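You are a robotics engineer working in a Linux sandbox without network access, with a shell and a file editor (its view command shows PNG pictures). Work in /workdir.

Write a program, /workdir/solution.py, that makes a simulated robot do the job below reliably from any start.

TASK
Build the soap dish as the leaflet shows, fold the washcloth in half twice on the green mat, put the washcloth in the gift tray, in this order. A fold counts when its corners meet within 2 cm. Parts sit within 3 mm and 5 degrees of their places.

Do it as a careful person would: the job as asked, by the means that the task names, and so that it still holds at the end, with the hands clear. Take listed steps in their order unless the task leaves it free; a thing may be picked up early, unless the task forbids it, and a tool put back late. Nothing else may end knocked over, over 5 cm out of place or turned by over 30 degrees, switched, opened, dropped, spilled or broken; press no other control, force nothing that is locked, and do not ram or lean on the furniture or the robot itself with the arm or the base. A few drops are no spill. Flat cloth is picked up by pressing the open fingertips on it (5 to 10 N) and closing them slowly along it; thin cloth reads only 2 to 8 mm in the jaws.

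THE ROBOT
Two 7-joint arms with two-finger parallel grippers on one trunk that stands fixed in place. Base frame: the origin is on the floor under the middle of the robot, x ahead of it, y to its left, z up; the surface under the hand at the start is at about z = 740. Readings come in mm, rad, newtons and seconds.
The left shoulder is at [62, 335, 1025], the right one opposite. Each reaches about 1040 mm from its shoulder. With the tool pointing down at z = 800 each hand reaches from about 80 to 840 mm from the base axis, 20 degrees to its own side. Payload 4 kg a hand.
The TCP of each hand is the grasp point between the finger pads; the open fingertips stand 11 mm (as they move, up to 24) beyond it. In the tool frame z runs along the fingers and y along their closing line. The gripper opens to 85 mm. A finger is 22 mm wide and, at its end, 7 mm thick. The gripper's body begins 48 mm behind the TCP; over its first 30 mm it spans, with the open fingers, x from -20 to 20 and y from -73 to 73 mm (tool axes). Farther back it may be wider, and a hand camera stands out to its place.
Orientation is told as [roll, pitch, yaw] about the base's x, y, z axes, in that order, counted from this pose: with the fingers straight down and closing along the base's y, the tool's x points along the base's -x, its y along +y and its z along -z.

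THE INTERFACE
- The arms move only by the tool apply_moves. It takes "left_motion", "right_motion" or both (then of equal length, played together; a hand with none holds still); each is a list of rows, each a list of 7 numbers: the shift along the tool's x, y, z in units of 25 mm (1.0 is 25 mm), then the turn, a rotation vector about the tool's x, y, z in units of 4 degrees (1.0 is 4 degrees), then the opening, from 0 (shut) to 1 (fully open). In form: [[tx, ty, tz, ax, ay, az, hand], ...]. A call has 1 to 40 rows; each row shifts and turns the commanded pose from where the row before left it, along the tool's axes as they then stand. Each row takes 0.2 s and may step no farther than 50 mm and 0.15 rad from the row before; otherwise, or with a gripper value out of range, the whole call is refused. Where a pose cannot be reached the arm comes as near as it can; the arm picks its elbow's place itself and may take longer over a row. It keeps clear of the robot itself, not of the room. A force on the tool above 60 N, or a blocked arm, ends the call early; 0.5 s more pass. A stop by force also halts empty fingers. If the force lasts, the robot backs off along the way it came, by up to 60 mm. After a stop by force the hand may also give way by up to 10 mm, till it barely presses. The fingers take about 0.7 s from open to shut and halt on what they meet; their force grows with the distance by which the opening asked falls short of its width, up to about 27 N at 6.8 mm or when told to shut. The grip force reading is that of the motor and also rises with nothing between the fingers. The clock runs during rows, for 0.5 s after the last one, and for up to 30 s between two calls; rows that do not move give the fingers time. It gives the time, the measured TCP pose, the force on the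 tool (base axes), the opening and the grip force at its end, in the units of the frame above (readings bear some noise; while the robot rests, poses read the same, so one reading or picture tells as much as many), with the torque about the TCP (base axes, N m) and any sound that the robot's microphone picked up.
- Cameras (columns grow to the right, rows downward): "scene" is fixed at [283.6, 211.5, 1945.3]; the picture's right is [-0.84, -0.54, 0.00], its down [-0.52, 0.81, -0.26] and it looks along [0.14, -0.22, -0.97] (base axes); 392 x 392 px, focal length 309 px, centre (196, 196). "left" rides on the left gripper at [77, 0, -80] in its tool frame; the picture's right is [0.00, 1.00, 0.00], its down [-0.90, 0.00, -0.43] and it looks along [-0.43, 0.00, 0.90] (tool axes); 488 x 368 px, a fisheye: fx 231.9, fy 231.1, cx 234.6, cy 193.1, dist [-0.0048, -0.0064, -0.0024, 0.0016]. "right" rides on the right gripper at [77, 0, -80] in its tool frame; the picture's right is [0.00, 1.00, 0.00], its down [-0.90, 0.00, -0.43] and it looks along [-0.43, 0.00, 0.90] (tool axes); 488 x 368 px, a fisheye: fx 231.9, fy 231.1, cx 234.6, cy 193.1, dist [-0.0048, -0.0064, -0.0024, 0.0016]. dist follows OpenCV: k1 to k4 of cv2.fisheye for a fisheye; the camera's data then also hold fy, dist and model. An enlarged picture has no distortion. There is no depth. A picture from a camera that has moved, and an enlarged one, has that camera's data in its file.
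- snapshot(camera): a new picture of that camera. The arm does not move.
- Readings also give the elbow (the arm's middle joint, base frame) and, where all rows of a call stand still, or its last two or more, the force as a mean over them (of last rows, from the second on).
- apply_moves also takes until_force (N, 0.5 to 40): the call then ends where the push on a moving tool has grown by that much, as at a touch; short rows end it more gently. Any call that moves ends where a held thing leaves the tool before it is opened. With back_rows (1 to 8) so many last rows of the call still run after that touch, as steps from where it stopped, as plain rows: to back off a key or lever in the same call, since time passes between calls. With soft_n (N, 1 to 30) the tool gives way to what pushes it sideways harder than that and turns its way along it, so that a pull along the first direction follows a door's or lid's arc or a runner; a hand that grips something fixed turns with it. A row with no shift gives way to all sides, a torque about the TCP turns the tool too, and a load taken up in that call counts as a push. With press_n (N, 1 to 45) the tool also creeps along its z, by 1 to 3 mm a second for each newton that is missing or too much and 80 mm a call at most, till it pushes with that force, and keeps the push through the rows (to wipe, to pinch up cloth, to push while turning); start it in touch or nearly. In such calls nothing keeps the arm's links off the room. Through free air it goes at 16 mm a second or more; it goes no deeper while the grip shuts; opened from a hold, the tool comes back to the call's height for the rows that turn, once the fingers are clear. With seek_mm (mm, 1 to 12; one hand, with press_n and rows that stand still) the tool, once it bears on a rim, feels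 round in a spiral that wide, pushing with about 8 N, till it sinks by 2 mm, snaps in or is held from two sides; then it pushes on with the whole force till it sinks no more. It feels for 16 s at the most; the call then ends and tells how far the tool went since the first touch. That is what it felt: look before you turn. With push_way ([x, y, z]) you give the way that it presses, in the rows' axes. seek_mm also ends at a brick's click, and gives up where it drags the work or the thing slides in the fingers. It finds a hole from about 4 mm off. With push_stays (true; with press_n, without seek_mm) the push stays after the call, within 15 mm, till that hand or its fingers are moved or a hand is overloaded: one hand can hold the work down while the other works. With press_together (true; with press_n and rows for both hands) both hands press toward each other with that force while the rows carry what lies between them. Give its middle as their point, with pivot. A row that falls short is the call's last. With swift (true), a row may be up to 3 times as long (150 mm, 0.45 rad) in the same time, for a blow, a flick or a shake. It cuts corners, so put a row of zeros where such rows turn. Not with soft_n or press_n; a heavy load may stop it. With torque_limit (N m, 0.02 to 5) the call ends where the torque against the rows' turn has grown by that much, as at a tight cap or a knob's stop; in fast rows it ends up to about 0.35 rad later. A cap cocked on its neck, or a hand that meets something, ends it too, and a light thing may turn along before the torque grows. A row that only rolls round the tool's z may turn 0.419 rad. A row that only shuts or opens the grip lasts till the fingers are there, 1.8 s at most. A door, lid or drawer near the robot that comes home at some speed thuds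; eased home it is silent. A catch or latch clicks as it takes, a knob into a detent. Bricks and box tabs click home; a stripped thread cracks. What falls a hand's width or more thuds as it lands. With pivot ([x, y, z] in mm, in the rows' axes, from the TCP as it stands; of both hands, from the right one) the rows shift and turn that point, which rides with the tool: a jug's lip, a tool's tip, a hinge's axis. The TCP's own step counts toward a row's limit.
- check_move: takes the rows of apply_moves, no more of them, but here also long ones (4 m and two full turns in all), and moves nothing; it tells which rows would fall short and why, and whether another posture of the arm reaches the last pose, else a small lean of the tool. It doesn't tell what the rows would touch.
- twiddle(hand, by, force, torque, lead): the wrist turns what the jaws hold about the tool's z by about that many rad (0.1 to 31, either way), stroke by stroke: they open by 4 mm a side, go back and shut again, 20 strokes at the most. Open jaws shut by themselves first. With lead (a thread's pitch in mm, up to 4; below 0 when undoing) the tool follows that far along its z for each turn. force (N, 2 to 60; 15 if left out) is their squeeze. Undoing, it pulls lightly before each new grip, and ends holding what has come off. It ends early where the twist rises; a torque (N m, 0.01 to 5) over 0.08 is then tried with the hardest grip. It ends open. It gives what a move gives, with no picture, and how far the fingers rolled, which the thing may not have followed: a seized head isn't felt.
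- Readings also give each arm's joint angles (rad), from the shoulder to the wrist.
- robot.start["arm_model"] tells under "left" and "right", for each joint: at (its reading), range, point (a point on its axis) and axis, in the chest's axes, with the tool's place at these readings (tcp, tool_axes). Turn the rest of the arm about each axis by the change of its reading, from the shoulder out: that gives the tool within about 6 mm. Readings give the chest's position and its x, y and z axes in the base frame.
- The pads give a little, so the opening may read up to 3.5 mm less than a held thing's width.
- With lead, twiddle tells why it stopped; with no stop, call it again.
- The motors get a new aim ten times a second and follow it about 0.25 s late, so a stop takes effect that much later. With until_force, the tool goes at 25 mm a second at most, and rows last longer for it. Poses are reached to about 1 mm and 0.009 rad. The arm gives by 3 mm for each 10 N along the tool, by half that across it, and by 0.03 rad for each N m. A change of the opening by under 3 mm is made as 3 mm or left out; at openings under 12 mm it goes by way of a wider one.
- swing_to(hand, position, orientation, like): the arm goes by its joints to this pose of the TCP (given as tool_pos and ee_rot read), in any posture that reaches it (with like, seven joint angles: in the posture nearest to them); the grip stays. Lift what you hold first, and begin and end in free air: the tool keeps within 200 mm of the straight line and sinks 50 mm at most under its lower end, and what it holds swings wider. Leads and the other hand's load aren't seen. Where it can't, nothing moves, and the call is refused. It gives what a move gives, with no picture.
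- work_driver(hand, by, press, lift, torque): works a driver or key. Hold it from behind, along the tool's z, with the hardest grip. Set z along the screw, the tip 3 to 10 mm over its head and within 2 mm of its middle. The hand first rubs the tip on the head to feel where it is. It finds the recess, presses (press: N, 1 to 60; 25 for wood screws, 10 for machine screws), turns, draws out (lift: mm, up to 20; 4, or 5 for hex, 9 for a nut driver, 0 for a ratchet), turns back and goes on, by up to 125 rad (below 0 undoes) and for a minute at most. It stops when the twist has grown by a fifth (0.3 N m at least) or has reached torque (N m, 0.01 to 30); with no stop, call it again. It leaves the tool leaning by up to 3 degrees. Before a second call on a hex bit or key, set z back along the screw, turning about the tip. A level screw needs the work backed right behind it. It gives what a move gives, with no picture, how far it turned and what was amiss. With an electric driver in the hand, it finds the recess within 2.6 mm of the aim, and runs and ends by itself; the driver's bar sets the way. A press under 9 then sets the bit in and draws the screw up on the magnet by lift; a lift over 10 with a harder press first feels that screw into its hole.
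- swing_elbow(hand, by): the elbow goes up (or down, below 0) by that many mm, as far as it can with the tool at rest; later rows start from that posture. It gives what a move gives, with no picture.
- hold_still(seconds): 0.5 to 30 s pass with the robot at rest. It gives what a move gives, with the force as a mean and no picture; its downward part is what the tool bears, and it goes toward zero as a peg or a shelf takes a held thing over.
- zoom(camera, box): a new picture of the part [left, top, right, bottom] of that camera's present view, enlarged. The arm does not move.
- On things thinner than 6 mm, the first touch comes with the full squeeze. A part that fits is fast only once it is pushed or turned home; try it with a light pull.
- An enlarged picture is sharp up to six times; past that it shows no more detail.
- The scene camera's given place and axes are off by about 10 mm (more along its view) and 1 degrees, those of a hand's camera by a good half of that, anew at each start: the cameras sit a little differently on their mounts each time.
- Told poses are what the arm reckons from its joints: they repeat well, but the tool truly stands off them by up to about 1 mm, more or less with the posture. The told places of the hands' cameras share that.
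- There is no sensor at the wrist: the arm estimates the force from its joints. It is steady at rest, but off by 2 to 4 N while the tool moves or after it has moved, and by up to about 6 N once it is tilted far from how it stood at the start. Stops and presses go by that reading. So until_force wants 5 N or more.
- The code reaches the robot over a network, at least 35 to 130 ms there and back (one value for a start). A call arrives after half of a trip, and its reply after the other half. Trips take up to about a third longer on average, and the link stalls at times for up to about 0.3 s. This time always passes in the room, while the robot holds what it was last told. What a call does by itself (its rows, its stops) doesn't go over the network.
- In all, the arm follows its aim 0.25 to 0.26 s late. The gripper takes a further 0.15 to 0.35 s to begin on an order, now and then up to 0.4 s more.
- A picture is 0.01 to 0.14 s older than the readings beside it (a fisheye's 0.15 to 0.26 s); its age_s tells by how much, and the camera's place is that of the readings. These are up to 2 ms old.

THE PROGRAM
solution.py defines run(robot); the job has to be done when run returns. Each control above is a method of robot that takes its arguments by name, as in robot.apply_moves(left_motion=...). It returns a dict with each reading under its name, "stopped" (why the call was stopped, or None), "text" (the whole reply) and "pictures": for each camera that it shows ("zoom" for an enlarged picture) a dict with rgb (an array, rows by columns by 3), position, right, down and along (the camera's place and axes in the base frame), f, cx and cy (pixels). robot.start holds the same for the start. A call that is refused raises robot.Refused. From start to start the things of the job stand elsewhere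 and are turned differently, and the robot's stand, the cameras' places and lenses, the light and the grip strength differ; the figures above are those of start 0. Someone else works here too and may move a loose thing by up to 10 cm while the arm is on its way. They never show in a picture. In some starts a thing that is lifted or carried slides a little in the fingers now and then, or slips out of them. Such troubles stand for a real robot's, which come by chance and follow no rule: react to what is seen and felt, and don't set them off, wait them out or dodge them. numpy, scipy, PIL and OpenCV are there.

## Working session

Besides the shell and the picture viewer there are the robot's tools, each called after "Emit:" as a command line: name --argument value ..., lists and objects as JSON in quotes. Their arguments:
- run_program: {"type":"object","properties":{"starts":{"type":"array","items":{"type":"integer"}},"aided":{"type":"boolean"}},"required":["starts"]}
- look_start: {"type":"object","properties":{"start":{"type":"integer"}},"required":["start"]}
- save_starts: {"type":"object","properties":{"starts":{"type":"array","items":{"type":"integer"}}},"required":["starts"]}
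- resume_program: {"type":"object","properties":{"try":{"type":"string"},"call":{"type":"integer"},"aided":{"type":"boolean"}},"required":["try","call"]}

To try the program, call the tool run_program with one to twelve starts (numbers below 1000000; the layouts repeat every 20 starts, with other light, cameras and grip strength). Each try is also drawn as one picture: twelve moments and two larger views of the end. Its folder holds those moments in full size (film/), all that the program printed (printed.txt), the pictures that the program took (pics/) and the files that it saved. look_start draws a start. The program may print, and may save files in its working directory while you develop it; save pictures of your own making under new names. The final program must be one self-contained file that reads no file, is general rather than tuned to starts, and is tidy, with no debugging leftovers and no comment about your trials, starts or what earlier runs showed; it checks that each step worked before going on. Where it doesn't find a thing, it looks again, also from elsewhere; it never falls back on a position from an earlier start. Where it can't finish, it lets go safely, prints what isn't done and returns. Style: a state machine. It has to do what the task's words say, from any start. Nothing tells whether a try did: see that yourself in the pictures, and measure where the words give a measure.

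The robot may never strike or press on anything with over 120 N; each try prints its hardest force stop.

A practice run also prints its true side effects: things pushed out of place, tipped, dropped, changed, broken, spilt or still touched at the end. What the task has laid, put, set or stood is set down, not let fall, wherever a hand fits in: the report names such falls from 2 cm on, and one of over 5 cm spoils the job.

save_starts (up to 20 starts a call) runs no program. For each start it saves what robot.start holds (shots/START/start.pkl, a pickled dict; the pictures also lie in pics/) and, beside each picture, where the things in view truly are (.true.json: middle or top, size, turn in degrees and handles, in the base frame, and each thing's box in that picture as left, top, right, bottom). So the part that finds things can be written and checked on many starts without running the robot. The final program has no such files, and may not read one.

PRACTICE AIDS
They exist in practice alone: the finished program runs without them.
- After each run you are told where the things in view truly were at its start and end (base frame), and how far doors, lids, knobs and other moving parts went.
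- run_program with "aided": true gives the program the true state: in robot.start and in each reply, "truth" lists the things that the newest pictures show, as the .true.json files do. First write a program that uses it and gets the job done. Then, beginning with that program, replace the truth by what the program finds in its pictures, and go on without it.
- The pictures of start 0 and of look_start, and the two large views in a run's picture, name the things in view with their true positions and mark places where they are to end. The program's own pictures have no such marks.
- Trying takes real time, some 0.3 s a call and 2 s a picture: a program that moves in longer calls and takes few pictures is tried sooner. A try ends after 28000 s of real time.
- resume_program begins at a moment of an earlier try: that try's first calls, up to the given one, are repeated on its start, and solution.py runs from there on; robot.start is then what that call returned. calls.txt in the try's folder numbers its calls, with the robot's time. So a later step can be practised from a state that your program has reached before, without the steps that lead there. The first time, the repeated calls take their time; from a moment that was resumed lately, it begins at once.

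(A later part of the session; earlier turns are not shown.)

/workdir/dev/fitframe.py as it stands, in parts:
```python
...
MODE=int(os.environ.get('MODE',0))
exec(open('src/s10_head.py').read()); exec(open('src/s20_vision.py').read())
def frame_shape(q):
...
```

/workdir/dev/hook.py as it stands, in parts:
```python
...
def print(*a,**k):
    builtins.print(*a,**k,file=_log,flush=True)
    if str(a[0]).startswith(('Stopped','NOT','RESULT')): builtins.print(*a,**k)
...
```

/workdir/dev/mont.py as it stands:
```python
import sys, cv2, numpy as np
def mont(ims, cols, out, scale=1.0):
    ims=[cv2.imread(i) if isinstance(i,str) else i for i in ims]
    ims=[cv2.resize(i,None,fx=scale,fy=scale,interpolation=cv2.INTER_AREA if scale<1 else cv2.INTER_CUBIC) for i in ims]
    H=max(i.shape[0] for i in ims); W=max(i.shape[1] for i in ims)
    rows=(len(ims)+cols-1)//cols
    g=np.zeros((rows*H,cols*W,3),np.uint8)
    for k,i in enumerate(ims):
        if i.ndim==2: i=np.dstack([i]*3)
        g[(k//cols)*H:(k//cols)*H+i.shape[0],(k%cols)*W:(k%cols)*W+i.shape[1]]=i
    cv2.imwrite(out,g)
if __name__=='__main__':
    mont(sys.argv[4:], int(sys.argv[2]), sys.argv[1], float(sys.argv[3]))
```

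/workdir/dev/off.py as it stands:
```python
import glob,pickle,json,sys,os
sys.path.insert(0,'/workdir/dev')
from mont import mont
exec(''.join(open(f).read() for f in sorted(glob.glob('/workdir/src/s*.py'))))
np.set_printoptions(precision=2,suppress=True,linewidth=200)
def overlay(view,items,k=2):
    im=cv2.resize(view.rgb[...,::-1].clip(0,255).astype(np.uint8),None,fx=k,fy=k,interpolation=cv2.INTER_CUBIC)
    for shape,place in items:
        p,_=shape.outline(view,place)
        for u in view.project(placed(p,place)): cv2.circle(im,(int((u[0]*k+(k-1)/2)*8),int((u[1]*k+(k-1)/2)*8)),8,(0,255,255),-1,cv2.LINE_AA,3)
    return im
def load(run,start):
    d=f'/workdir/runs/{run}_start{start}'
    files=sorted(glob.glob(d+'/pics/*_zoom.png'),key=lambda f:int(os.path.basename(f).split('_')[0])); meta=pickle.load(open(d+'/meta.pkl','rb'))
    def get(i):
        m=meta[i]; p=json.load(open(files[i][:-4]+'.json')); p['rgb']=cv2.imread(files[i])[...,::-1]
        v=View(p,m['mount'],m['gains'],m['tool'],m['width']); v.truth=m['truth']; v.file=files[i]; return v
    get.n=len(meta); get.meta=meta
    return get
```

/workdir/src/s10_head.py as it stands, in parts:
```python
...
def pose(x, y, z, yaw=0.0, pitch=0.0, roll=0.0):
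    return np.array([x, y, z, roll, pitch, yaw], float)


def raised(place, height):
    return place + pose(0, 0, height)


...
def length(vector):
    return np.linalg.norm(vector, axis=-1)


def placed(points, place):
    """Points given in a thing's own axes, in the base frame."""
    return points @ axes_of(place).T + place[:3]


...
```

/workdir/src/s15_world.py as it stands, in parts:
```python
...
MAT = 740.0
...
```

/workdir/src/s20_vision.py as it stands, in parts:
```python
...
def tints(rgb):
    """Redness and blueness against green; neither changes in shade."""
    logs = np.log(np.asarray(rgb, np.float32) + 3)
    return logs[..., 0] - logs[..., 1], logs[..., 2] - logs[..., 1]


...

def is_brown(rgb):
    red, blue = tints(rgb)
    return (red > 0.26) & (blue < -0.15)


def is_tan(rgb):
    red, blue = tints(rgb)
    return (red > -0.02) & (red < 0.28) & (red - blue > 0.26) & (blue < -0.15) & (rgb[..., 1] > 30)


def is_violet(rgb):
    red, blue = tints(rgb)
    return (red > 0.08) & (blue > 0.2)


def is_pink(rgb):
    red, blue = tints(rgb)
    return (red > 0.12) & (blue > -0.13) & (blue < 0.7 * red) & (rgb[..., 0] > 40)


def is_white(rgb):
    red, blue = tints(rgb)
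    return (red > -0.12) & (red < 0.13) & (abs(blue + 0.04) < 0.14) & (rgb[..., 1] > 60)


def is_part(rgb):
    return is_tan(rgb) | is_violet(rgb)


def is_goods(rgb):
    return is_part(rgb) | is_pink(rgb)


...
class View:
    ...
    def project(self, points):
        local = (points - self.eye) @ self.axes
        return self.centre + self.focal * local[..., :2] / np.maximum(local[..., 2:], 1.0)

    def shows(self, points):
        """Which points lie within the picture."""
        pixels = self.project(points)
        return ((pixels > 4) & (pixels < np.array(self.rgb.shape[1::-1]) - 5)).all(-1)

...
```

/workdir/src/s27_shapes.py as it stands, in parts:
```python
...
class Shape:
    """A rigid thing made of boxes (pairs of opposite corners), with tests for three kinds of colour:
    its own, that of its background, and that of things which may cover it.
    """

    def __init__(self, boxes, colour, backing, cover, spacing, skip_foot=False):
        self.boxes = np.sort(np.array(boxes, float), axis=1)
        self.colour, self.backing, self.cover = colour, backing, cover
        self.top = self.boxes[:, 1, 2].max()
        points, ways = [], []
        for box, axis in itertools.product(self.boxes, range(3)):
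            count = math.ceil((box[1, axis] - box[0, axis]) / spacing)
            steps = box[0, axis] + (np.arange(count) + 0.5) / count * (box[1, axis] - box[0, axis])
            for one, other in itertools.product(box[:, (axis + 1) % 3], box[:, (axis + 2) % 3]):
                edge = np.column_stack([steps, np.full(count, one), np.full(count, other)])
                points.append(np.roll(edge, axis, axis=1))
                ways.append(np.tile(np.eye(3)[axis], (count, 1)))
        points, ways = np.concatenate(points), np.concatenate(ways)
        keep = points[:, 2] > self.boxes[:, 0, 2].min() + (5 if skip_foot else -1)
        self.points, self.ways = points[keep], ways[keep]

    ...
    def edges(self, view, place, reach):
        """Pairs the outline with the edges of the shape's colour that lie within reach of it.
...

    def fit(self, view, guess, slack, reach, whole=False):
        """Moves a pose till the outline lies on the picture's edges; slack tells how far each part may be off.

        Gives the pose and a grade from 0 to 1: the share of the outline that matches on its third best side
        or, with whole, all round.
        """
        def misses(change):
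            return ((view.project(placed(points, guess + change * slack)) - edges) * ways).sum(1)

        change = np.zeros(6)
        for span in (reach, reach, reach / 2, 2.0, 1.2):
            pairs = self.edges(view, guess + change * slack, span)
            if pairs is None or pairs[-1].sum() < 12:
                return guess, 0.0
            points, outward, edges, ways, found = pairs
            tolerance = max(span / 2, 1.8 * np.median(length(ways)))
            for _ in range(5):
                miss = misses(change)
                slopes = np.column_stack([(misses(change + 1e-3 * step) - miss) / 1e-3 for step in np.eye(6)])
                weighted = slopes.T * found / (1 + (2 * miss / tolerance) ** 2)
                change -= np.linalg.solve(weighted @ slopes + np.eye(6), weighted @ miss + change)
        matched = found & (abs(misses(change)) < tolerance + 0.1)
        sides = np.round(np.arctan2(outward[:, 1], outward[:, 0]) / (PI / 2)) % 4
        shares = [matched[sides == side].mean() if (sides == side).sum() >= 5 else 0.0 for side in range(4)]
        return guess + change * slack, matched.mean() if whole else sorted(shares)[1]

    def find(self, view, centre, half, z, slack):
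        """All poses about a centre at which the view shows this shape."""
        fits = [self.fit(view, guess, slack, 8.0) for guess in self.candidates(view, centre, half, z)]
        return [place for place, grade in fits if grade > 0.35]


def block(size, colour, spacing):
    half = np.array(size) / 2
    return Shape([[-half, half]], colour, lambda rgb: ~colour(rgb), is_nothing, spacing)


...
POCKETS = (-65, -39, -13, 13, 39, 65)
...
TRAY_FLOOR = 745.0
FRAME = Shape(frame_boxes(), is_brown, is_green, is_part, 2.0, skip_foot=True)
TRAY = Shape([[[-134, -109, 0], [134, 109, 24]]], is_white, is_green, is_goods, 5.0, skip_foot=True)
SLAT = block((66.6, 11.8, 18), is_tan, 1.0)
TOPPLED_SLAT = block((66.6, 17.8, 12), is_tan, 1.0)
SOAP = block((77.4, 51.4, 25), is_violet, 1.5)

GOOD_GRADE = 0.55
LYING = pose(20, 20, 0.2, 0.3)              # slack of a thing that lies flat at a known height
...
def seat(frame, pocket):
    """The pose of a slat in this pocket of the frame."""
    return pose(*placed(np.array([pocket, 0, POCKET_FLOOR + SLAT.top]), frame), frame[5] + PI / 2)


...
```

View /workdir/v/a.png

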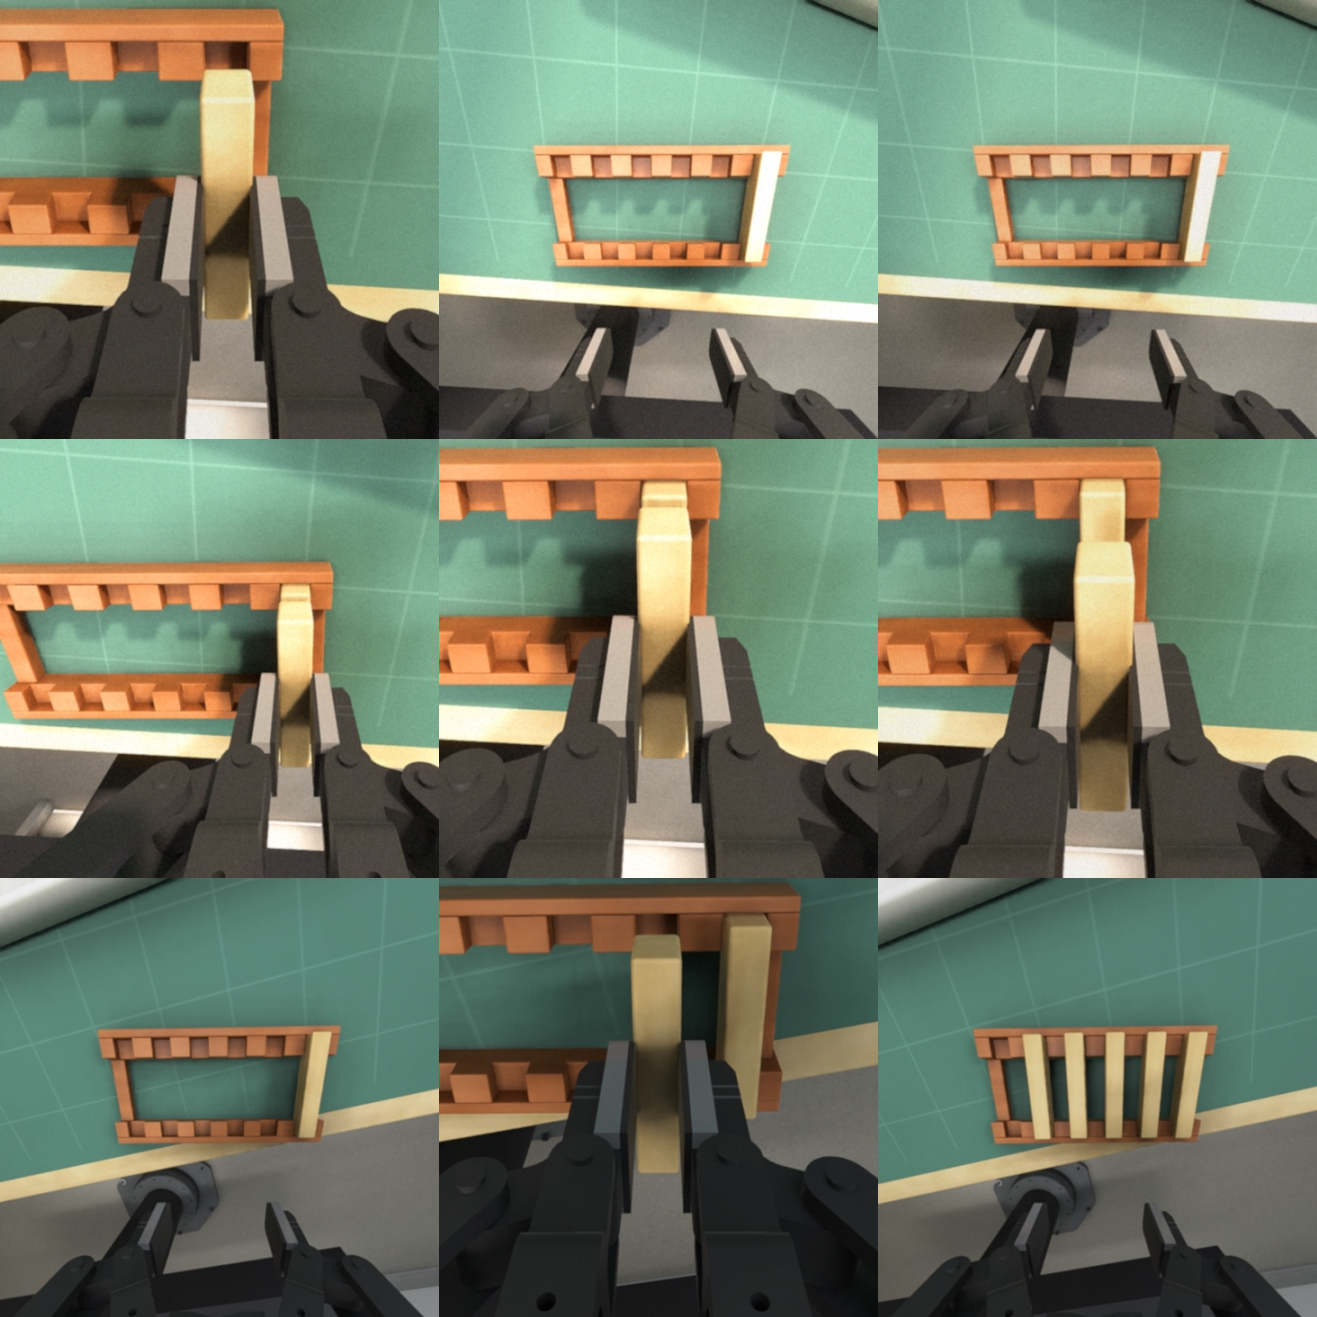

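```bash
cd /workdir; f(){ cat runs/014_start$1/log.txt | tr -s ' ' | sed 's/^ \[view \([0-9]*\)\]/v\1/' | tr '\n' '|' | sed 's/|\(pick_slat\)/\n\1/g' | cut -c1-${3:-520} | sed -n "$2"; }; echo 1; f 1 '1,4p' 900; tail -5 runs/014_start1/printed.txt; echo 6; f 6 '2,3p' 900; echo 7; f 7 '2,12p'; echo 2; f 2 '2,14p' 400
```

```text
1
get_ready 1.1|calibrate 18.5|v0|v1|v2|v3|v4|v5|mount [ 1.58 1.12 -1.02] [ 0.12 -0.36 0.39] 787 0.19|mount [-4.94 -1.72 -1.72] [0.7 0.2 0.3] 557 0.21|survey 33.5|v6|v7|inspect_dish 37.6|v8| frame [ 0.8 0.1 -0.2] grade 1.00
pick_slat 40.8|find_slats 40.8|v9| slats 6
pick_slat 43.8|v10| close 1.00 [ 498.83 -345.82 751.47 0. -0.02 2.94]| take -0.6 12.0|v11| held [ 0.1 -0. -0. ] 1.00|set_slat 51.5|v12| frame [-0.2 0.2 0. ] grade 0.94|v13| held [ 0. -0. 0.] 1.00| correction [ -0.28 0.25 -25.7 0. 0. 0.01]| short by [-0.3 -0.3 -0.2] [-2.5, -1.0, 3.8]|inspect_dish 60.8|v14| frame [ 0.2 -0.4 -0.2] grade 0.99| seated? -65 [ 0.6 -0.2 -0. ] 0.53
pick_slat 62.6|v15| close 0.95 [ 329.29 -291.37 761.35 0. 0.06 3.06]| take 0.1 12.0|v16| held [ 0.1 -0.1 0. ] 1.00|set_slat 70.2|v17| frame [-0.4 0.4 0.1] grade 0.96|v18| held [-0.2 0. 0. ] 1.00| correction [ -0.68 0.3 -26.36 -0. 0. -0.01]| short by [-0.5 0.5 4.4] [-0.3, -1.0, 1.3]|set_slat 76.7|v19| frame [-0.7 0.1 0.1] grade 0.91|v20| held [0.2 0.3 0. ] 1.00| correction [ -0.45 0.24 -25.83 -0. -0. -0. ]| short by [-0.4 -0.3 4.2] [0.1, -0.6, 1.9]| sought [-1.9 0.4 1.5]|inspect_dish 102.0|v21| frame [-3. -0.1 -0.1] grade 0.98| seated? -65 [ 0.5 -0.2 -0. ] 0.53
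           ~~~~~~~~~~~~^^
Refused: row 1 steps farther than a row can; nothing moved
6
pick_slat 39.0|find_slats 39.0|v9| slats 6
pick_slat 41.6|v10| close 1.00 [ 624.73 -411.52 752.51 0. 0. 0.22]| take -0.2 12.1|v11| held [-0.1 0.9 -0. ] 1.00|set_slat 49.0|v12| frame [ 0.3 0.2 -0. ] grade 0.97|v13| held [ 0.1 -0.1 -0. ] 0.97| correction [ 0.18 -0.14 -25.21 0. 0. 0. ]| short by [ 0.3 -0.1 0. ] [0.8, -2.0, 1.7]|inspect_dish 58.3|v14| frame [ 0.2 -0.1 -0.2] grade 0.98| seated? -65 [-0.4 -0.1 -0.1] 0.53
7
pick_slat 40.0|v9| close 0.06 [ 310.1 -199.69 748.42 0. -0.05 1.57]|find_slats 45.1|v10| slats 6
pick_slat 49.0|v11| close 1.00 [ 647.05 -298.95 752.19 0. 0.01 3.07]| take -0.1 12.1|v12| held [ 0. 0. -0.] 0.96|set_slat 56.8| !! stopped in row 1 (right hand): the held thing left the tool; the commanded pose is now the measured one| LOST 0.0|put_aside 60.5|inspect_dish 60.5|v13| frame [-0.1 -0.1 -0.2] grade 0.95
pick_slat 62.3|v14| close 0.08 [ 309.51 -205.92 749.56 0. -0.18 1.48]|find_slats 67.4|v15| slats 5
pick_slat 71.3|v16| close 1.00 [ 661.4 -109.52 752.36 0. -0.02 -0.07]| take -0.2 12.1|v17| held [-0.1 0.8 -0. ] 0.96|set_slat 79.1|v18| frame [0.1 0.2 0. ] grade 0.98|v19| held [ 0.1 -0. -0. ] 1.00| correction [ 0.04 -0.21 -25.98 -0. -0. -0. ]| short by [ 0.2 -0.5 -0.1] [0.4, -0.9, 0.0]|inspect_dish 89.7|v20| frame [-0.3 -0.2 -0.1] grade 0.93| seated? -65 [-0.6 -0.3 -0. ] 0.64
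pick_slat 91.5|v21| close 0.07 [ 309.26 -206.5 749.06 0. -0.19 1.48]|find_slats 96.6|v22| slats 4
pick_slat 100.5|v23| close 1.00 [ 649.99 -261.05 752.03 0. 0. 3.07]| take 0.6 12.1|v24| held [ 0.1 0.2 -0. ] 0.96|set_slat 108.2|v25| frame [ 0.1 0.1 -0.1] grade 0.95|v26| held [-0.2 -0.1 -0. ] 1.00| correction [ 0.32 -0.29 -25.85 -0. -0. -0.01]| short by [ 0.1 -0.1 0.1] [0.3, -1.6, 1.3]|inspect_dish 118.6|v27| frame [ 0.4 0.3 -0. ] grade 0.93| seated? -65 [-0.7 -0.2 -0.1] 0.57| seated? -39 [-0.9 -0.2 -0.1] 0.82
pick_slat 120.3|v28| close 0.08 [ 309.6 -206.45 749.55 0. -0.18 1.48]|find_slats 125.4|v29| slats 3
pick_slat 129.3|v30| close 0.00 [ 660.68 -144.16 744.77 0. -0.08 -0.08]|find_slats 131.6|v31| slats 3
pick_slat 133.7|v32| close 1.00 [ 559.2 -137.69 751.49 0. -0.02 3.06]| take 12.8 0.0| LOST 0.0|find_slats 141.4|v33| slats 3
pick_slat 143.0|v34| close 1.00 [ 559.3 -137.97 750.84 0. -0.02 3.06]| take 13.4 0.0| LOST 0.0|find_slats 150.7|v35| slats 3
pick_slat 152.3|v36| close 1.00 [ 558.9 -137.75 750.46 0. -0.03 3.06]| take 13.3 0.0| LOST 0.0|find_slats 159.9|v37| slats 3
2
pick_slat 39.4|find_slats 39.4|v9| slats 6
pick_slat 42.3|v10| close 1.00 [ 577.56 -363.62 751.64 0. -0.02 1.54]| take -0.3 12.0|v11| held [-0. -0.3 -0. ] 1.00|set_slat 52.0|v12| frame [0.1 0.1 0. ] grade 0.99|v13| held [-0.3 1. 0. ] 0.95| correction [ -0.48 0.21 -26.16 -0. 0. 0. ]| short by [ 0.9 -0.4 0.3] [-0.4, 1.6, 1.1]|inspect_dish 62.6|v14| frame [ 0.1 0.2 -0.2] grade 0.93| seated? -65 [-0.4 0.2 -0.1] 0.57
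pick_slat 64.4|v15| close 1.00 [ 539.74 -361.67 750.44 0. -0.04 1.54]| take 0.1 12.0|v16| held [ 0. -0.1 -0. ] 1.00|set_slat 74.1|v17| frame [-0.2 0.2 -0. ] grade 0.98|v18| held [0.1 0.3 0. ] 1.00| correction [ -0.23 0.6 -26.23 0. 0. -0. ]| short by [-0.2 0.4 -0.3] [-0.2, 0.0, 3.0]|inspect_dish 85.0|v19| frame [ 0.1 0. -0.1] grade 0.90| seated? -65 [-0.3 -0.3 -0. ] 0.60| seated? -39 [ 0.2 -0.1 -0.
pick_slat 86.8|v20| close 0.00 [ 732.47 -368.46 747.34 0. -0.02 1.54]|find_slats 91.0|v21| slats 4
pick_slat 95.1|v22| close 1.00 [ 615.08 -365.4 752.65 0. 0.01 1.54]| take -0.1 12.0|v23| held [ 0.7 -0.9 -0. ] 1.00|set_slat 104.8|v24| frame [-0.2 0.1 0. ] grade 0.81|v25| held [-0.1 0.9 0. ] 1.00| correction [ -0.07 0.67 -25.8 0. 0. 0. ]| short by [-0.2 0. -0.1] [0.1, -0.3, 5.4]|inspect_dish 115.4|v26| frame [ 0.1 -0.3 -0.1] grade 0.94| seated? -65 [-0.3 -0.3 -0. ] 0.60| seated? -39 [ 0.3 0.6 -0
pick_slat 117.0|v27| close 1.00 [ 715.94 -395.58 751.81 0. -0.01 1.5 ]| take 3.2 12.0|v28| held [-0.4 -1.5 -0. ] 0.92|set_slat 127.1|v29| frame [-0.3 0.2 0. ] grade 0.88|v30| held [ 0.3 0.6 -0. ] 0.92| correction [ -0.55 0.74 -26.68 -0. 0. -0. ]| short by [ 0.2 -0.3 0.7] [0.1, -0.4, 2.5]|inspect_dish 137.9|v31| frame [0.1 0.4 0.1] grade 0.91| seated? -65 [-0.4 -0.1 -0. ] 0.60| seated? -39 [ 0.4 0.
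pick_slat 139.5|v32| close 1.00 [ 653.41 -366.61 753.25 0. 0. 1.54]| take -0.1 12.0|v33| held [-0.1 -0.3 -0. ] 1.00|set_slat 149.3|v34| frame [-0.3 -0.2 0. ] grade 0.82|v35| held [ 0. 0.7 -0. ] 0.98| correction [ -0.41 -0.03 -26.23 -0.01 0. 0. ]| short by [ 0.1 -0.5 0.1] [1.2, 0.3, 1.9]|inspect_dish 159.9|v36| frame [-0.1 -1.3 -0. ] grade 0.91| seated? -65 [-0.3 -0. -0. ] 0.60| seated? -39 [ 0.4 0
pick_slat 161.7|v37| close 1.00 [ 699.98 -365.54 743.08 0. 0. 1.44]| take 0.8 18.0| LOST 18.0|find_slats 177.2|v38| slats 1
pick_slat 181.0|v39| close 1.00 [ 699.84 -369.02 751.32 0. -0. 1.44]|stand_slat_up 184.9|Stopped: toppled|NOT done: build the soap dish|NOT done: fold the washcloth twice|NOT done: put the washcloth in the tray|v40|RESULT [(-39, 0, 19, 0, 0), (-13, 1, 19, 0, 0), (13, 0, 19, 0, 0), (39, 0, 19, 0, 0), (65, 1, 19, 0, 0), (71, 285, 11, 90, -11), (156, 210, 17, 0, -6)] {'get_ready': 1, 'calibrate': 1, 
```

```bash
cd /workdir; cat > /tmp/a.py <<'E'
import sys; sys.path.insert(0,'dev')
from off import *
g7=load('014',7); g2=load('014',2); g1=load('014',1)
ims=[g7(i).file for i in (10,13,31,32)]+[g2(i).file for i in (9,21,27,37)]+[g1(i).file for i in (14,19,20,21)]
mont(ims,4,'v/a.png',0.75)
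for v in (g7(10),g7(31),g2(9),g2(21),g2(38)):
    print([ (t['name'][:4],[int(c) for c in t['centre']],t.get('yaw'),t.get('tilt')) for t in v.truth if 'slat' in t['name'] or 'tray' in t['name']])
E
python3 /tmp/a.py; tail -4 runs/014_start1/calls.txt | cut -c1-300;  tail -12 runs/014_start1/log.txt
```

```text
182 280.5 s zoom
183 280.6 s zoom
184 281.5 s apply_moves
185 283.1 s apply_moves
      [view 54]
    frame [0.5 2.9 0.2] grade 0.99
  !! right hand out of reach, approached as far as the arm can: row 2 (row 2: joint 4 at its end (1 is at the shoulder); short by 11.0 mm and 0.035 rad)
  !! right hand out of reach, approached as far as the arm can: row 1 (row 1: joint 4 at its end (1 is at the shoulder); short by 26.0 mm and 0.052 rad)
      [view 55]
    frame [-0.1  0.   0. ] grade 0.97
      [view 56]
    held [-0.1  0.4  0. ] 0.63
    slipped? [-0.5  0.3  4.3] -0.1 0.79
    correction [ 32.27 -41.45 -48.18  -0.01   0.13  -0.  ]
  !! right hand out of reach, approached as far as the arm can: row 1 (row 1: joint 4 at its end (1 is at the shoulder); short by 5.0 mm and 0.017 rad)
  !! right hand out of reach, approached as far as the arm can: row 5 (row 5: joint 4 at its end (1 is at the shoulder); short by 3.0 mm and 0.017 rad)Traceback (most recent call last):
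  File "/tmp/a.py", line 7, in <module>
    print([ (t['name'][:4],[int(c) for c in t['centre']],t.get('yaw'),t.get('tilt')) for t in v.truth if 'slat' in t['name'] or 'tray' in t['name']])
                                            ~^^^^^^^^^^
KeyError: 'centre'
```

View /workdir/v/a.png

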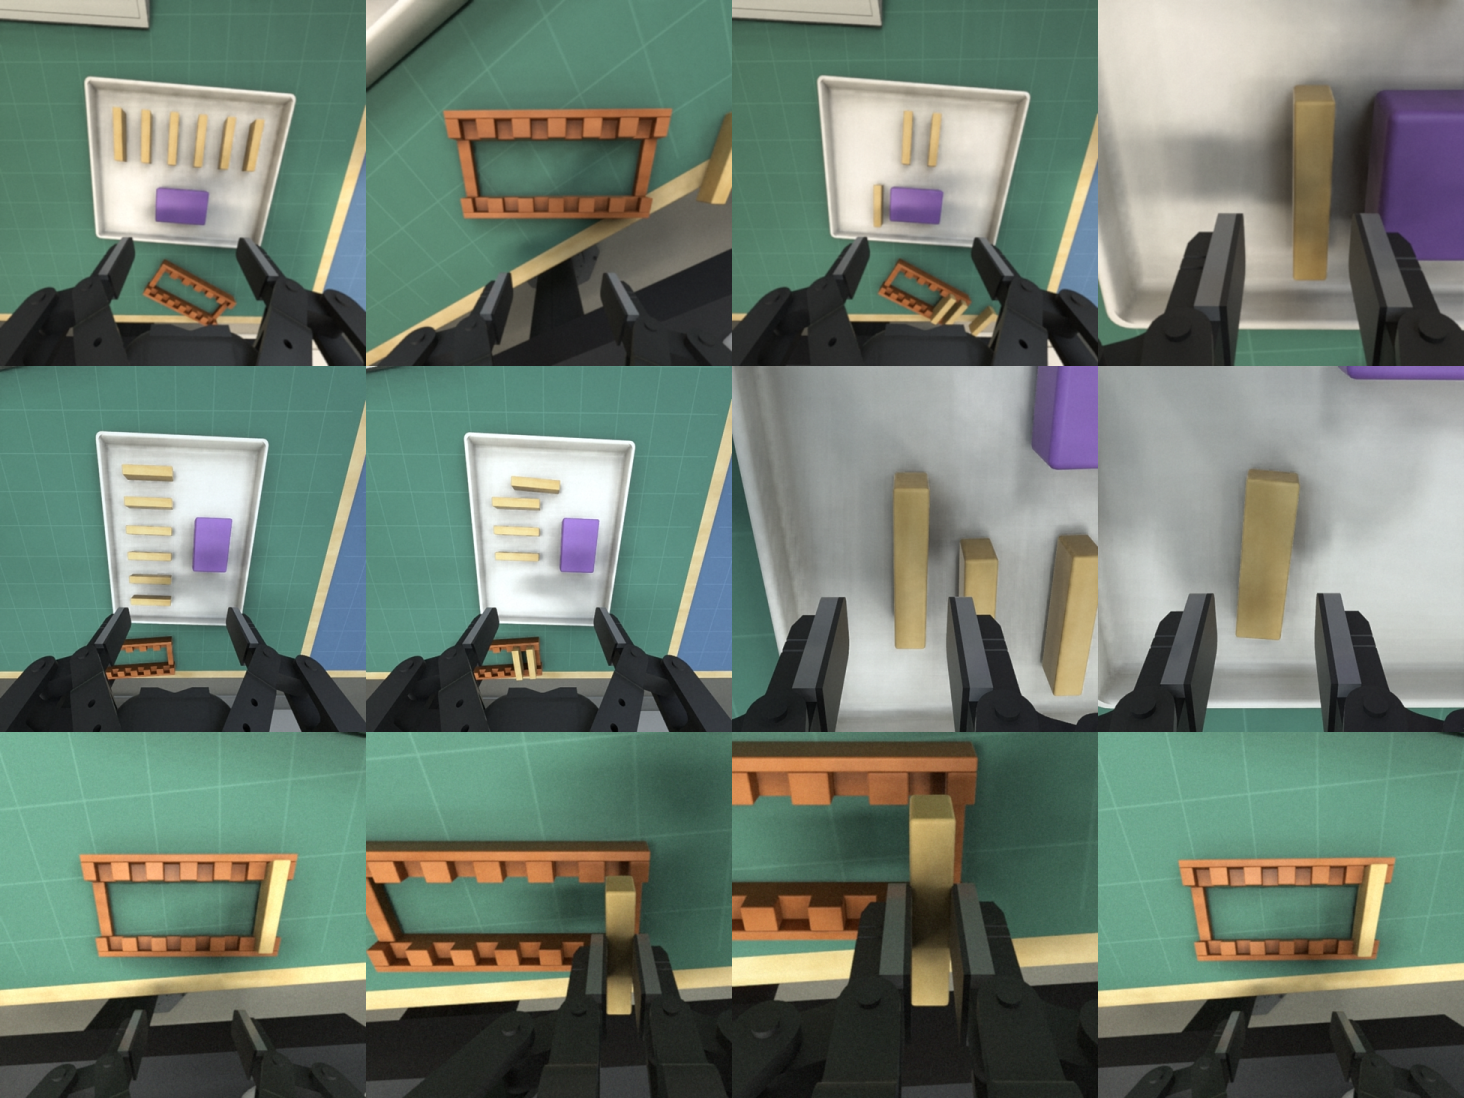

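```bash
cd /workdir; cat > /tmp/a.py <<'E'
import sys; sys.path.insert(0,'dev')
from off import *
import re
for s in (0,1,2,3,4,5,6,7,8,10):
    g=load('014',s); L=open(f'runs/014_start{s}/log.txt').read()
    idx=[int(m) for m in re.findall(r'inspect_dish [\d.]+\n\s+\[view (\d+)\]',L)]
    v=g(idx[2]); T=[t for t in v.truth if 'centre' in t]
    fr=[t for t in T if 'frame' in t['name']][0]; f=pose(*fr['centre'][:2],MAT,math.radians(fr['yaw']))
    f,gr=FRAME.fit(v,f,LYING,4.0)
    raw=cv2.imread(v.file)[...,::-1]
    def at(P):
        u=v.project(P).round().astype(int); return np.median(raw[u[:,1],u[:,0]],0)
    teeth=at(placed(np.array([[u,sd*30,17] for u in (-26,0,26) for sd in (-1,1)],float),f))
    sl=[t for t in T if t['name']=='wooden slat' and length(np.array(t['centre'][:2])-f[:2])<75]
    top=at(np.array([[*sl[0]['centre'][:2],768.]])) if sl else None
    mat=at(placed(np.array([[u,sd*60,0] for u in (-26,0,26) for sd in (-1,1)],float),f))
    print(s,idx[2],'teeth',teeth,np.round(tints(teeth*v.gains),2),'slat',top,None if top is None else np.round(tints(top*v.gains),2),'mat',mat,'gains',v.gains,'%.2f'%gr)
E
python3 /tmp/a.py
```

```text
Traceback (most recent call last):
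  File "/tmp/a.py", line 17, in <module>
    print(s,idx[2],'teeth',teeth,np.round(tints(teeth*v.gains),2),'slat',top,None if top is None else np.round(tints(top*v.gains),2),'mat',mat,'gains',v.gains,'%.2f'%gr)
                                                      ^^^^^^^
AttributeError: 'View' object has no attribute 'gains'
```

```bash
cd /workdir; sed -i "s/v.truth=m\['truth'\];/v.truth=[t for t in (m['truth'] or []) if 'centre' in t]; v.gains=m['gains']; v.all=m['truth'];/" dev/off.py; python3 /tmp/a.py
```

```text
0 26 teeth [169.5 111.   75.5] [ 0.46 -0.38] slat [205. 181. 130.] [ 0.17 -0.33] mat [ 96.5 128.  114. ] gains [1.05 1.   0.99] 0.68
1 21 teeth [208.5 139.   89.5] [ 0.46 -0.39] slat [255. 234. 165.] [ 0.14 -0.3 ] mat [103.  141.5 121. ] gains [1.06 1.   1.04] 0.98
2 19 teeth [170.5 114.   78. ] [ 0.47 -0.38] slat [229. 213. 155.] [ 0.15 -0.33] mat [ 88. 131. 108.] gains [1.09 1.   0.99] 0.93
3 19 teeth [211.  136.   85.5] [ 0.45 -0.39] slat [237. 203. 135.] [ 0.17 -0.34] mat [ 96.5 136.  113.5] gains [1.02 1.   1.06] 0.99
4 21 teeth [205.  125.5  79. ] [ 0.45 -0.39] slat [255. 210. 143.] [ 0.16 -0.32] mat [70.  98.  80.5] gains [0.97 1.   1.06] 0.99
5 24 teeth [228.  167.5 115. ] [ 0.3  -0.35] slat [234. 235. 228.] [-0.01 -0.01] mat [107.  149.5 126. ] gains [1.   1.   1.02] 0.61
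6 19 teeth [192.5 121.5  80.5] [ 0.47 -0.4 ] slat [235. 207. 151.] [ 0.14 -0.31] mat [ 86.  124.  109.5] gains [1.01 1.   1.  ] 0.99
7 20 teeth [202. 128.  83.] [ 0.47 -0.39] slat [226. 193. 131.] [ 0.18 -0.35] mat [ 96.  128.5 108. ] gains [1.03 1.   1.03] 0.93Traceback (most recent call last):
  File "/tmp/a.py", line 7, in <module>
    v=g(idx[2]); T=[t for t in v.truth if 'centre' in t]
        ~~~^^^
IndexError: list index out of range
```

```bash
cd /workdir; cat > /tmp/a.py <<'E'
import sys; sys.path.insert(0,'dev')
from off import *
import re
def dbg(v,shape,f,k=2):
    im=cv2.resize(v.rgb[...,::-1].clip(0,255).astype(np.uint8),None,fx=k,fy=k,interpolation=cv2.INTER_CUBIC)
    p,o,e,w,found=shape.edges(v,f,1.2)
    for u,ok in zip(v.project(placed(p,f)),found): cv2.circle(im,(int(u[0]*k),int(u[1]*k)),2,(0,255,255) if ok else (255,0,0),-1)
    c=v.project(raised(f,15)[:3])*k
    return im[int(c[1])-170:int(c[1])+170,max(0,int(c[0])-330):int(c[0])+330]
ims=[]
for s,j in ((0,-1),(3,-1),(5,1),(4,-1)):
    g=load('014',s); L=open(f'runs/014_start{s}/log.txt').read()
    idx=[int(m) for m in re.findall(r'inspect_dish [\d.]+\n\s+\[view (\d+)\]',L)]
    v=g(idx[j]); T=v.truth
    fr=[t for t in T if 'frame' in t['name']][0]; f=pose(*fr['centre'][:2],MAT,math.radians(fr['yaw']))
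    f,gr=FRAME.fit(v,f,LYING,4.0); print(gr); ims.append(dbg(v,FRAME,f))
mont(ims,2,'v/a.png',1)
E
python3 /tmp/a.py
```

```text
0.46511627906976744
0.46511627906976744
0.4186046511627907
0.46511627906976744
```

View /workdir/v/a.png

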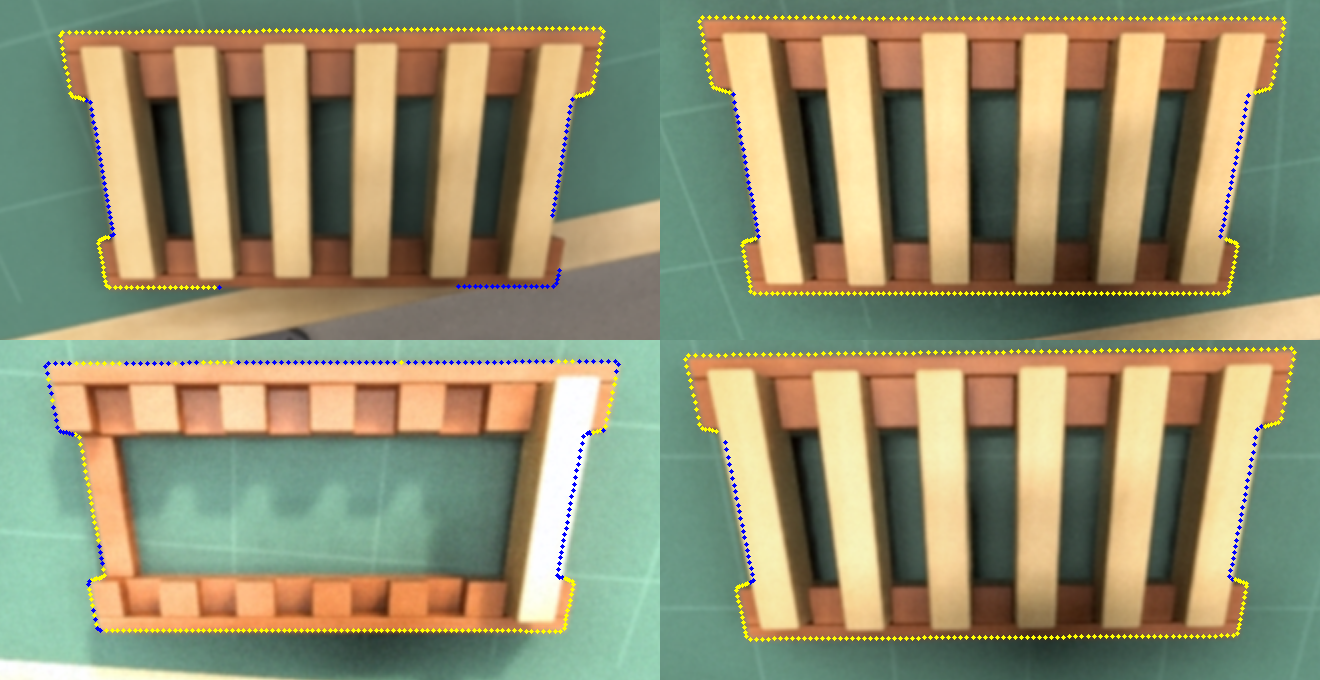

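```bash
cd /workdir; python3 - <<'E'
import re
p='src/s20_vision.py'; s=open(p).read()
s=s.replace('''def is_brown(rgb):
    red, blue = tints(rgb)
    return (red > 0.26) & (blue < -0.15)
''','''def is_brown(rgb):
    """The frame's colour, also where it is so bright that its red is clipped."""
    red, blue = tints(rgb)
    return (red > np.where(rgb[..., 0] > 200, 0.2, 0.26)) & (blue < -0.15)
''')
s=s.replace('''def is_part(rgb):
    return is_tan(rgb) | is_violet(rgb)
''','''def is_pale(rgb):
    """A slat's colour, also where it glares."""
    return is_tan(rgb) | is_white(rgb) & (rgb[..., 1] > 190)


def is_part(rgb):
    return is_pale(rgb) | is_violet(rgb)
''')
s=s.replace('''    return is_part(rgb) | is_pink(rgb)''','''    return is_tan(rgb) | is_violet(rgb) | is_pink(rgb)''')
open(p,'w').write(s)
p='src/s27_shapes.py'; s=open(p).read()
s=s.replace('''    its own, that of its background, and that of things which may cover it.
''','''    its own, that of its background, and that of things which may cover it.
    Its outline is trusted only above the height lowest.
''')
s=s.replace('spacing, skip_foot=False):','spacing, lowest=-math.inf):')
s=s.replace('''        keep = points[:, 2] > self.boxes[:, 0, 2].min() + (5 if skip_foot else -1)
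''','''        keep = points[:, 2] > lowest
''')
s=s.replace('''        Gives the pose and a grade from 0 to 1: the share of the outline that matches on its third best side
        or, with whole, all round.
''','''        Gives the pose and a grade from 0 to 1: the share of the outline that matches, as a mean over its
        four sides or, if the shape is only partly in sight, over all that shows.
''')
s=s.replace('whole=False','partly=False').replace('matched.mean() if whole else sorted(shares)[1]','matched.mean() if partly else np.mean(shares)')
s=s.replace('if grade > 0.35]','if grade > GOOD_GRADE]')
s=s.replace('''def block(size, colour, spacing):
    half = np.array(size) / 2
    return Shape([[-half, half]], colour, lambda rgb: ~colour(rgb), is_nothing, spacing)
''','''def block(size, colour, spacing, lowest=-math.inf):
    half = np.array(size) / 2
    return Shape([[-half, half]], colour, lambda rgb: ~colour(rgb), is_nothing, spacing, lowest)
''')
s=s.replace('is_part, 2.0, skip_foot=True','is_part, 2.0, lowest=9.5').replace('5.0, skip_foot=True','5.0, lowest=5')
s=s.replace('''TOPPLED_SLAT =''','''SEATED_SLAT = block((66.6, 11.8, 18), is_pale, 1.0, lowest=0)
TOPPLED_SLAT =''')
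s=s.replace('GOOD_GRADE = 0.55','GOOD_GRADE = 0.6')
open(p,'w').write(s)
E
cat > dev/t4.py <<'E'
import sys; sys.path.insert(0,'dev')
from off import *
import re
for s in (0,1,2,3,4,5,6,7,8,10):
    g=load('014',s); L=open(f'runs/014_start{s}/log.txt').read()
    idx=[int(m) for m in re.findall(r'inspect_dish [\d.]+\n\s+\[view (\d+)\]',L)]
    G=[];S=[]
    for i in idx[:8]:
        v=g(i); T=v.truth
        fr=[t for t in T if 'frame' in t['name']]
        if not fr: continue
        fr=fr[0]; f=pose(*fr['centre'][:2],MAT,math.radians(fr['yaw']))
        f,gr=FRAME.fit(v,f,LYING,6.0); G.append(round(gr,2))
        row=[]
        for pk in POCKETS:
            goal=seat(f,pk)
            if any(t['name']=='wooden slat' and length(np.array(t['centre'])-goal[:3])<2.5 for t in T):
                p,q=SEATED_SLAT.fit(v,goal,pose(1,1,4,0.02,0.1),2.5)
                row.append((round(q,2),round(p[2]-goal[2],1),round(p[4],2)))
        S.append(row)
    print(s,np.array(G)); print('   ',[tuple(float(x) for x in r) for r in max(S,key=len)])
E
python3 dev/t4.py
```

```text
0 [0.38 0.83 0.86 0.83 0.82 0.84 0.83]
    [(0.7, -0.4, 0.0), (1.0, -0.5, 0.01), (1.0, -0.4, -0.01), (1.0, -0.7, 0.0), (0.9, -1.0, -0.0), (0.64, 0.3, -0.0)]
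1 [1.   1.   0.99 1.   1.  ]
    [(0.54, -0.6, -0.0)]
2 [0.96 0.97 0.98 0.99 0.97 0.97]
    [(0.94, -0.8, -0.0), (1.0, -1.1, -0.01), (0.99, -0.3, -0.01), (0.75, -0.4, 0.0), (0.52, -0.8, -0.0)]
3 [1. 1. 1. 1. 1. 1. 1. 1.]
    [(0.67, -1.1, 0.0), (0.78, -0.6, 0.02), (0.99, -0.3, -0.0), (0.99, -0.1, -0.01), (0.67, -1.7, -0.0), (0.64, -0.7, 0.0)]
4 [1. 1. 1. 1. 1. 1. 1. 1.]
    [(1.0, -0.3, 0.02), (1.0, -0.3, 0.01), (0.99, -0.4, 0.01), (0.86, -1.4, 0.01), (0.64, -1.2, 0.01)]
5 [0.98 0.99 0.99 1.   0.98 0.98 0.99 0.97]
    [(0.44, -0.5, 0.01)]
6 [1. 1. 1. 1. 1. 1. 1. 1.]
    [(0.62, -0.8, 0.01)]
7 [0.93 0.93 0.92 0.93 0.92 0.92 0.92]
    [(0.64, -0.9, -0.01), (0.75, -1.0, 0.0), (1.0, 0.1, 0.03), (0.98, 0.8, -0.03), (0.99, -0.7, 0.03)]
8 []Traceback (most recent call last):
  File "/workdir/dev/t4.py", line 21, in <module>
    print(s,np.array(G)); print('   ',[tuple(float(x) for x in r) for r in max(S,key=len)])
                                                                           ~~~^^^^^^^^^^^
ValueError: max() iterable argument is empty
```

```bash
cd /workdir; f(){ cat runs/014_start$1/log.txt | tr -s ' ' | sed 's/^ \[view \([0-9]*\)\]/v\1/' | tr '\n' '|' | sed 's/|\(pick_slat\)/\n\1/g' | cut -c1-${3:-520} | sed -n "$2"; }; f 8 '1,5p' 1100; python3 - <<'E'
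import sys; sys.path.insert(0,'dev')
from off import *
g=load('014',8); g5=load('014',5)
mont([g(i).file for i in (7,8,9,12,14)]+[g5(9).file],3,'v/a.png',0.8)
print([(t['name'],t['centre']) for t in g(7).truth])
E
```

```text
get_ready 1.1|calibrate 17.4|v0|v1|v2|v3|v4|v5|mount [ 2.67 -1.06 4.65] [-0.38 0.05 -0.03] 600 0.14|mount [-5.61 -0.19 5.03] [0.23 0.13 0.47] 715 0.17|survey 32.0|v6|v7|inspect_dish 36.5| !! right hand out of reach, approached as far as the arm can: row 5 (row 5: joint 4 at its end (1 is at the shoulder); short by 38.0 mm and 0.0 rad)|v8| frame [-0.5 -0.1 -0.3] grade 1.00
pick_slat 39.6|find_slats 39.6|v9| slats 6
pick_slat 42.4|v10| close 1.00 [ 484.77 -349.87 752.24 0. -0.01 -0.01]| take -0.1 11.9|v11| held [-0.2 -0. -0. ] 0.98|set_slat 49.6|v12| frame [ 0.1 0.1 -0. ] grade 0.90|v13| held [ 0.1 -0. -0. ] 0.98| correction [ 0.84 -0.67 -25.94 -0.01 -0. -0. ]| short by [ 0.3 -0.5 0.2] [0.3, 1.1, 1.0]|inspect_dish 58.5| !! right hand out of reach, approached as far as the arm can: row 4 (row 4: joint 4 at its end (1 is at the shoulder); short by 26.0 mm and 0.017 rad)|v14| frame [ 0. -0.9 -0.2] grade 0.98| seated? -65 [-0.4 0. 0. ] 0.50
pick_slat 60.4|v15| close 0.57 [ 347.88 -358.14 761.06 0. -0.01 0.1 ]| take -0.1 11.9|v16| held [-7.6 0.2 0.1] 0.71| slipped? [10.9 0.1 6.5] 0.3 0.51|set_slat 67.4|v17| frame [-0.1 0.2 0. ] grade 0.95|v18| held [ 1.3 0. -0. ] 0.70| slipped? [ 0.7 -0.1 -1.4] -0.02 0.83| correction [ -0.56 -0.07 -26.05 -0. -0. -0. ]| short by [ 0.1 -0.3 2.9] [0.8, -0.5, 1.1]|set_slat 73.9|v19| frame [-0.8 -0.4 0.1] grade 0.82|v20| held [-0.7 -0.2 -0. ] 0.83| correction [ 0.23 -0.48 -26.25 0. 0. -0. ]| short by [-0. -0.4 2.9] [0.8, 0.5, 1.3]| sought [-0.2 -3.2 2.4]|inspect_dish 99.2| !! right hand out of reach, approached as far as the arm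 can: row 4 (row 4: joint 4 at its end (1 is at the shoulder); short by 22.0 mm and 0.017 rad)|v21| frame [-2.3 -3.8 0. ] grade 0.96| seated? -65 [-0.3 0.5 0. ] 0.50
pick_slat 101.4|v22| close 0.74 [ 345.7 -362.34 760.21 0. -0.05 0.11]| take 0.1 11.9|v23| held [-7.6 -0.2 0.4] 0.92|set_slat 108.8|v24| frame [-0.2 -0. 0.1] grade 0.93|v25| held [-0.5 -0.1 0. ] 1.00| correction [ 0.98 0.05 -25.93 0. -0. -0.01]| short by [ 0.3 -0.4 3. ] [1.2, 0.0, 0.4]|set_slat 115.2|v26| frame [-0. -0.5 0. ] grade 0.93|v27| held [-0.1 -0.2 0. ] 1.00| correction [ 0.74 -0.43 -25.98 0. -0.01 -0. ]| short by [ 0.5 -0.7 3.3] [-0.2, -0.3, -0.2]| sought [ 1. -3.5 1.7]|inspect_dish 140.4| !! right hand out of reach, approached as far as the arm can: row 4 (row 4: joint 4 at its end (1 is at the shoulder); short by 22.0 mm and 0.017 rad)|v28| frame [ 1.2 -4.2 -0.1] grade 0.97| seated? -65 [ 0. 0. -0.] 0.50
[('soap dish frame', [332.0, -294.0, 748.0]), ('wooden slat', [485.0, -311.0, 754.0]), ('wooden slat', [485.0, -349.0, 754.0]), ('wooden slat', [485.0, -387.0, 754.0]), ('wooden slat', [484.0, -425.0, 754.0]), ('wooden slat', [484.0, -463.0, 754.0]), ('wooden slat', [483.0, -501.0, 754.0]), ('violet soap bar', [577.0, -407.0, 757.0]), ('washcloth', [505.0, 182.0, 759.0]), ('gift tray', [530.0, -407.0, 752.0])]
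```

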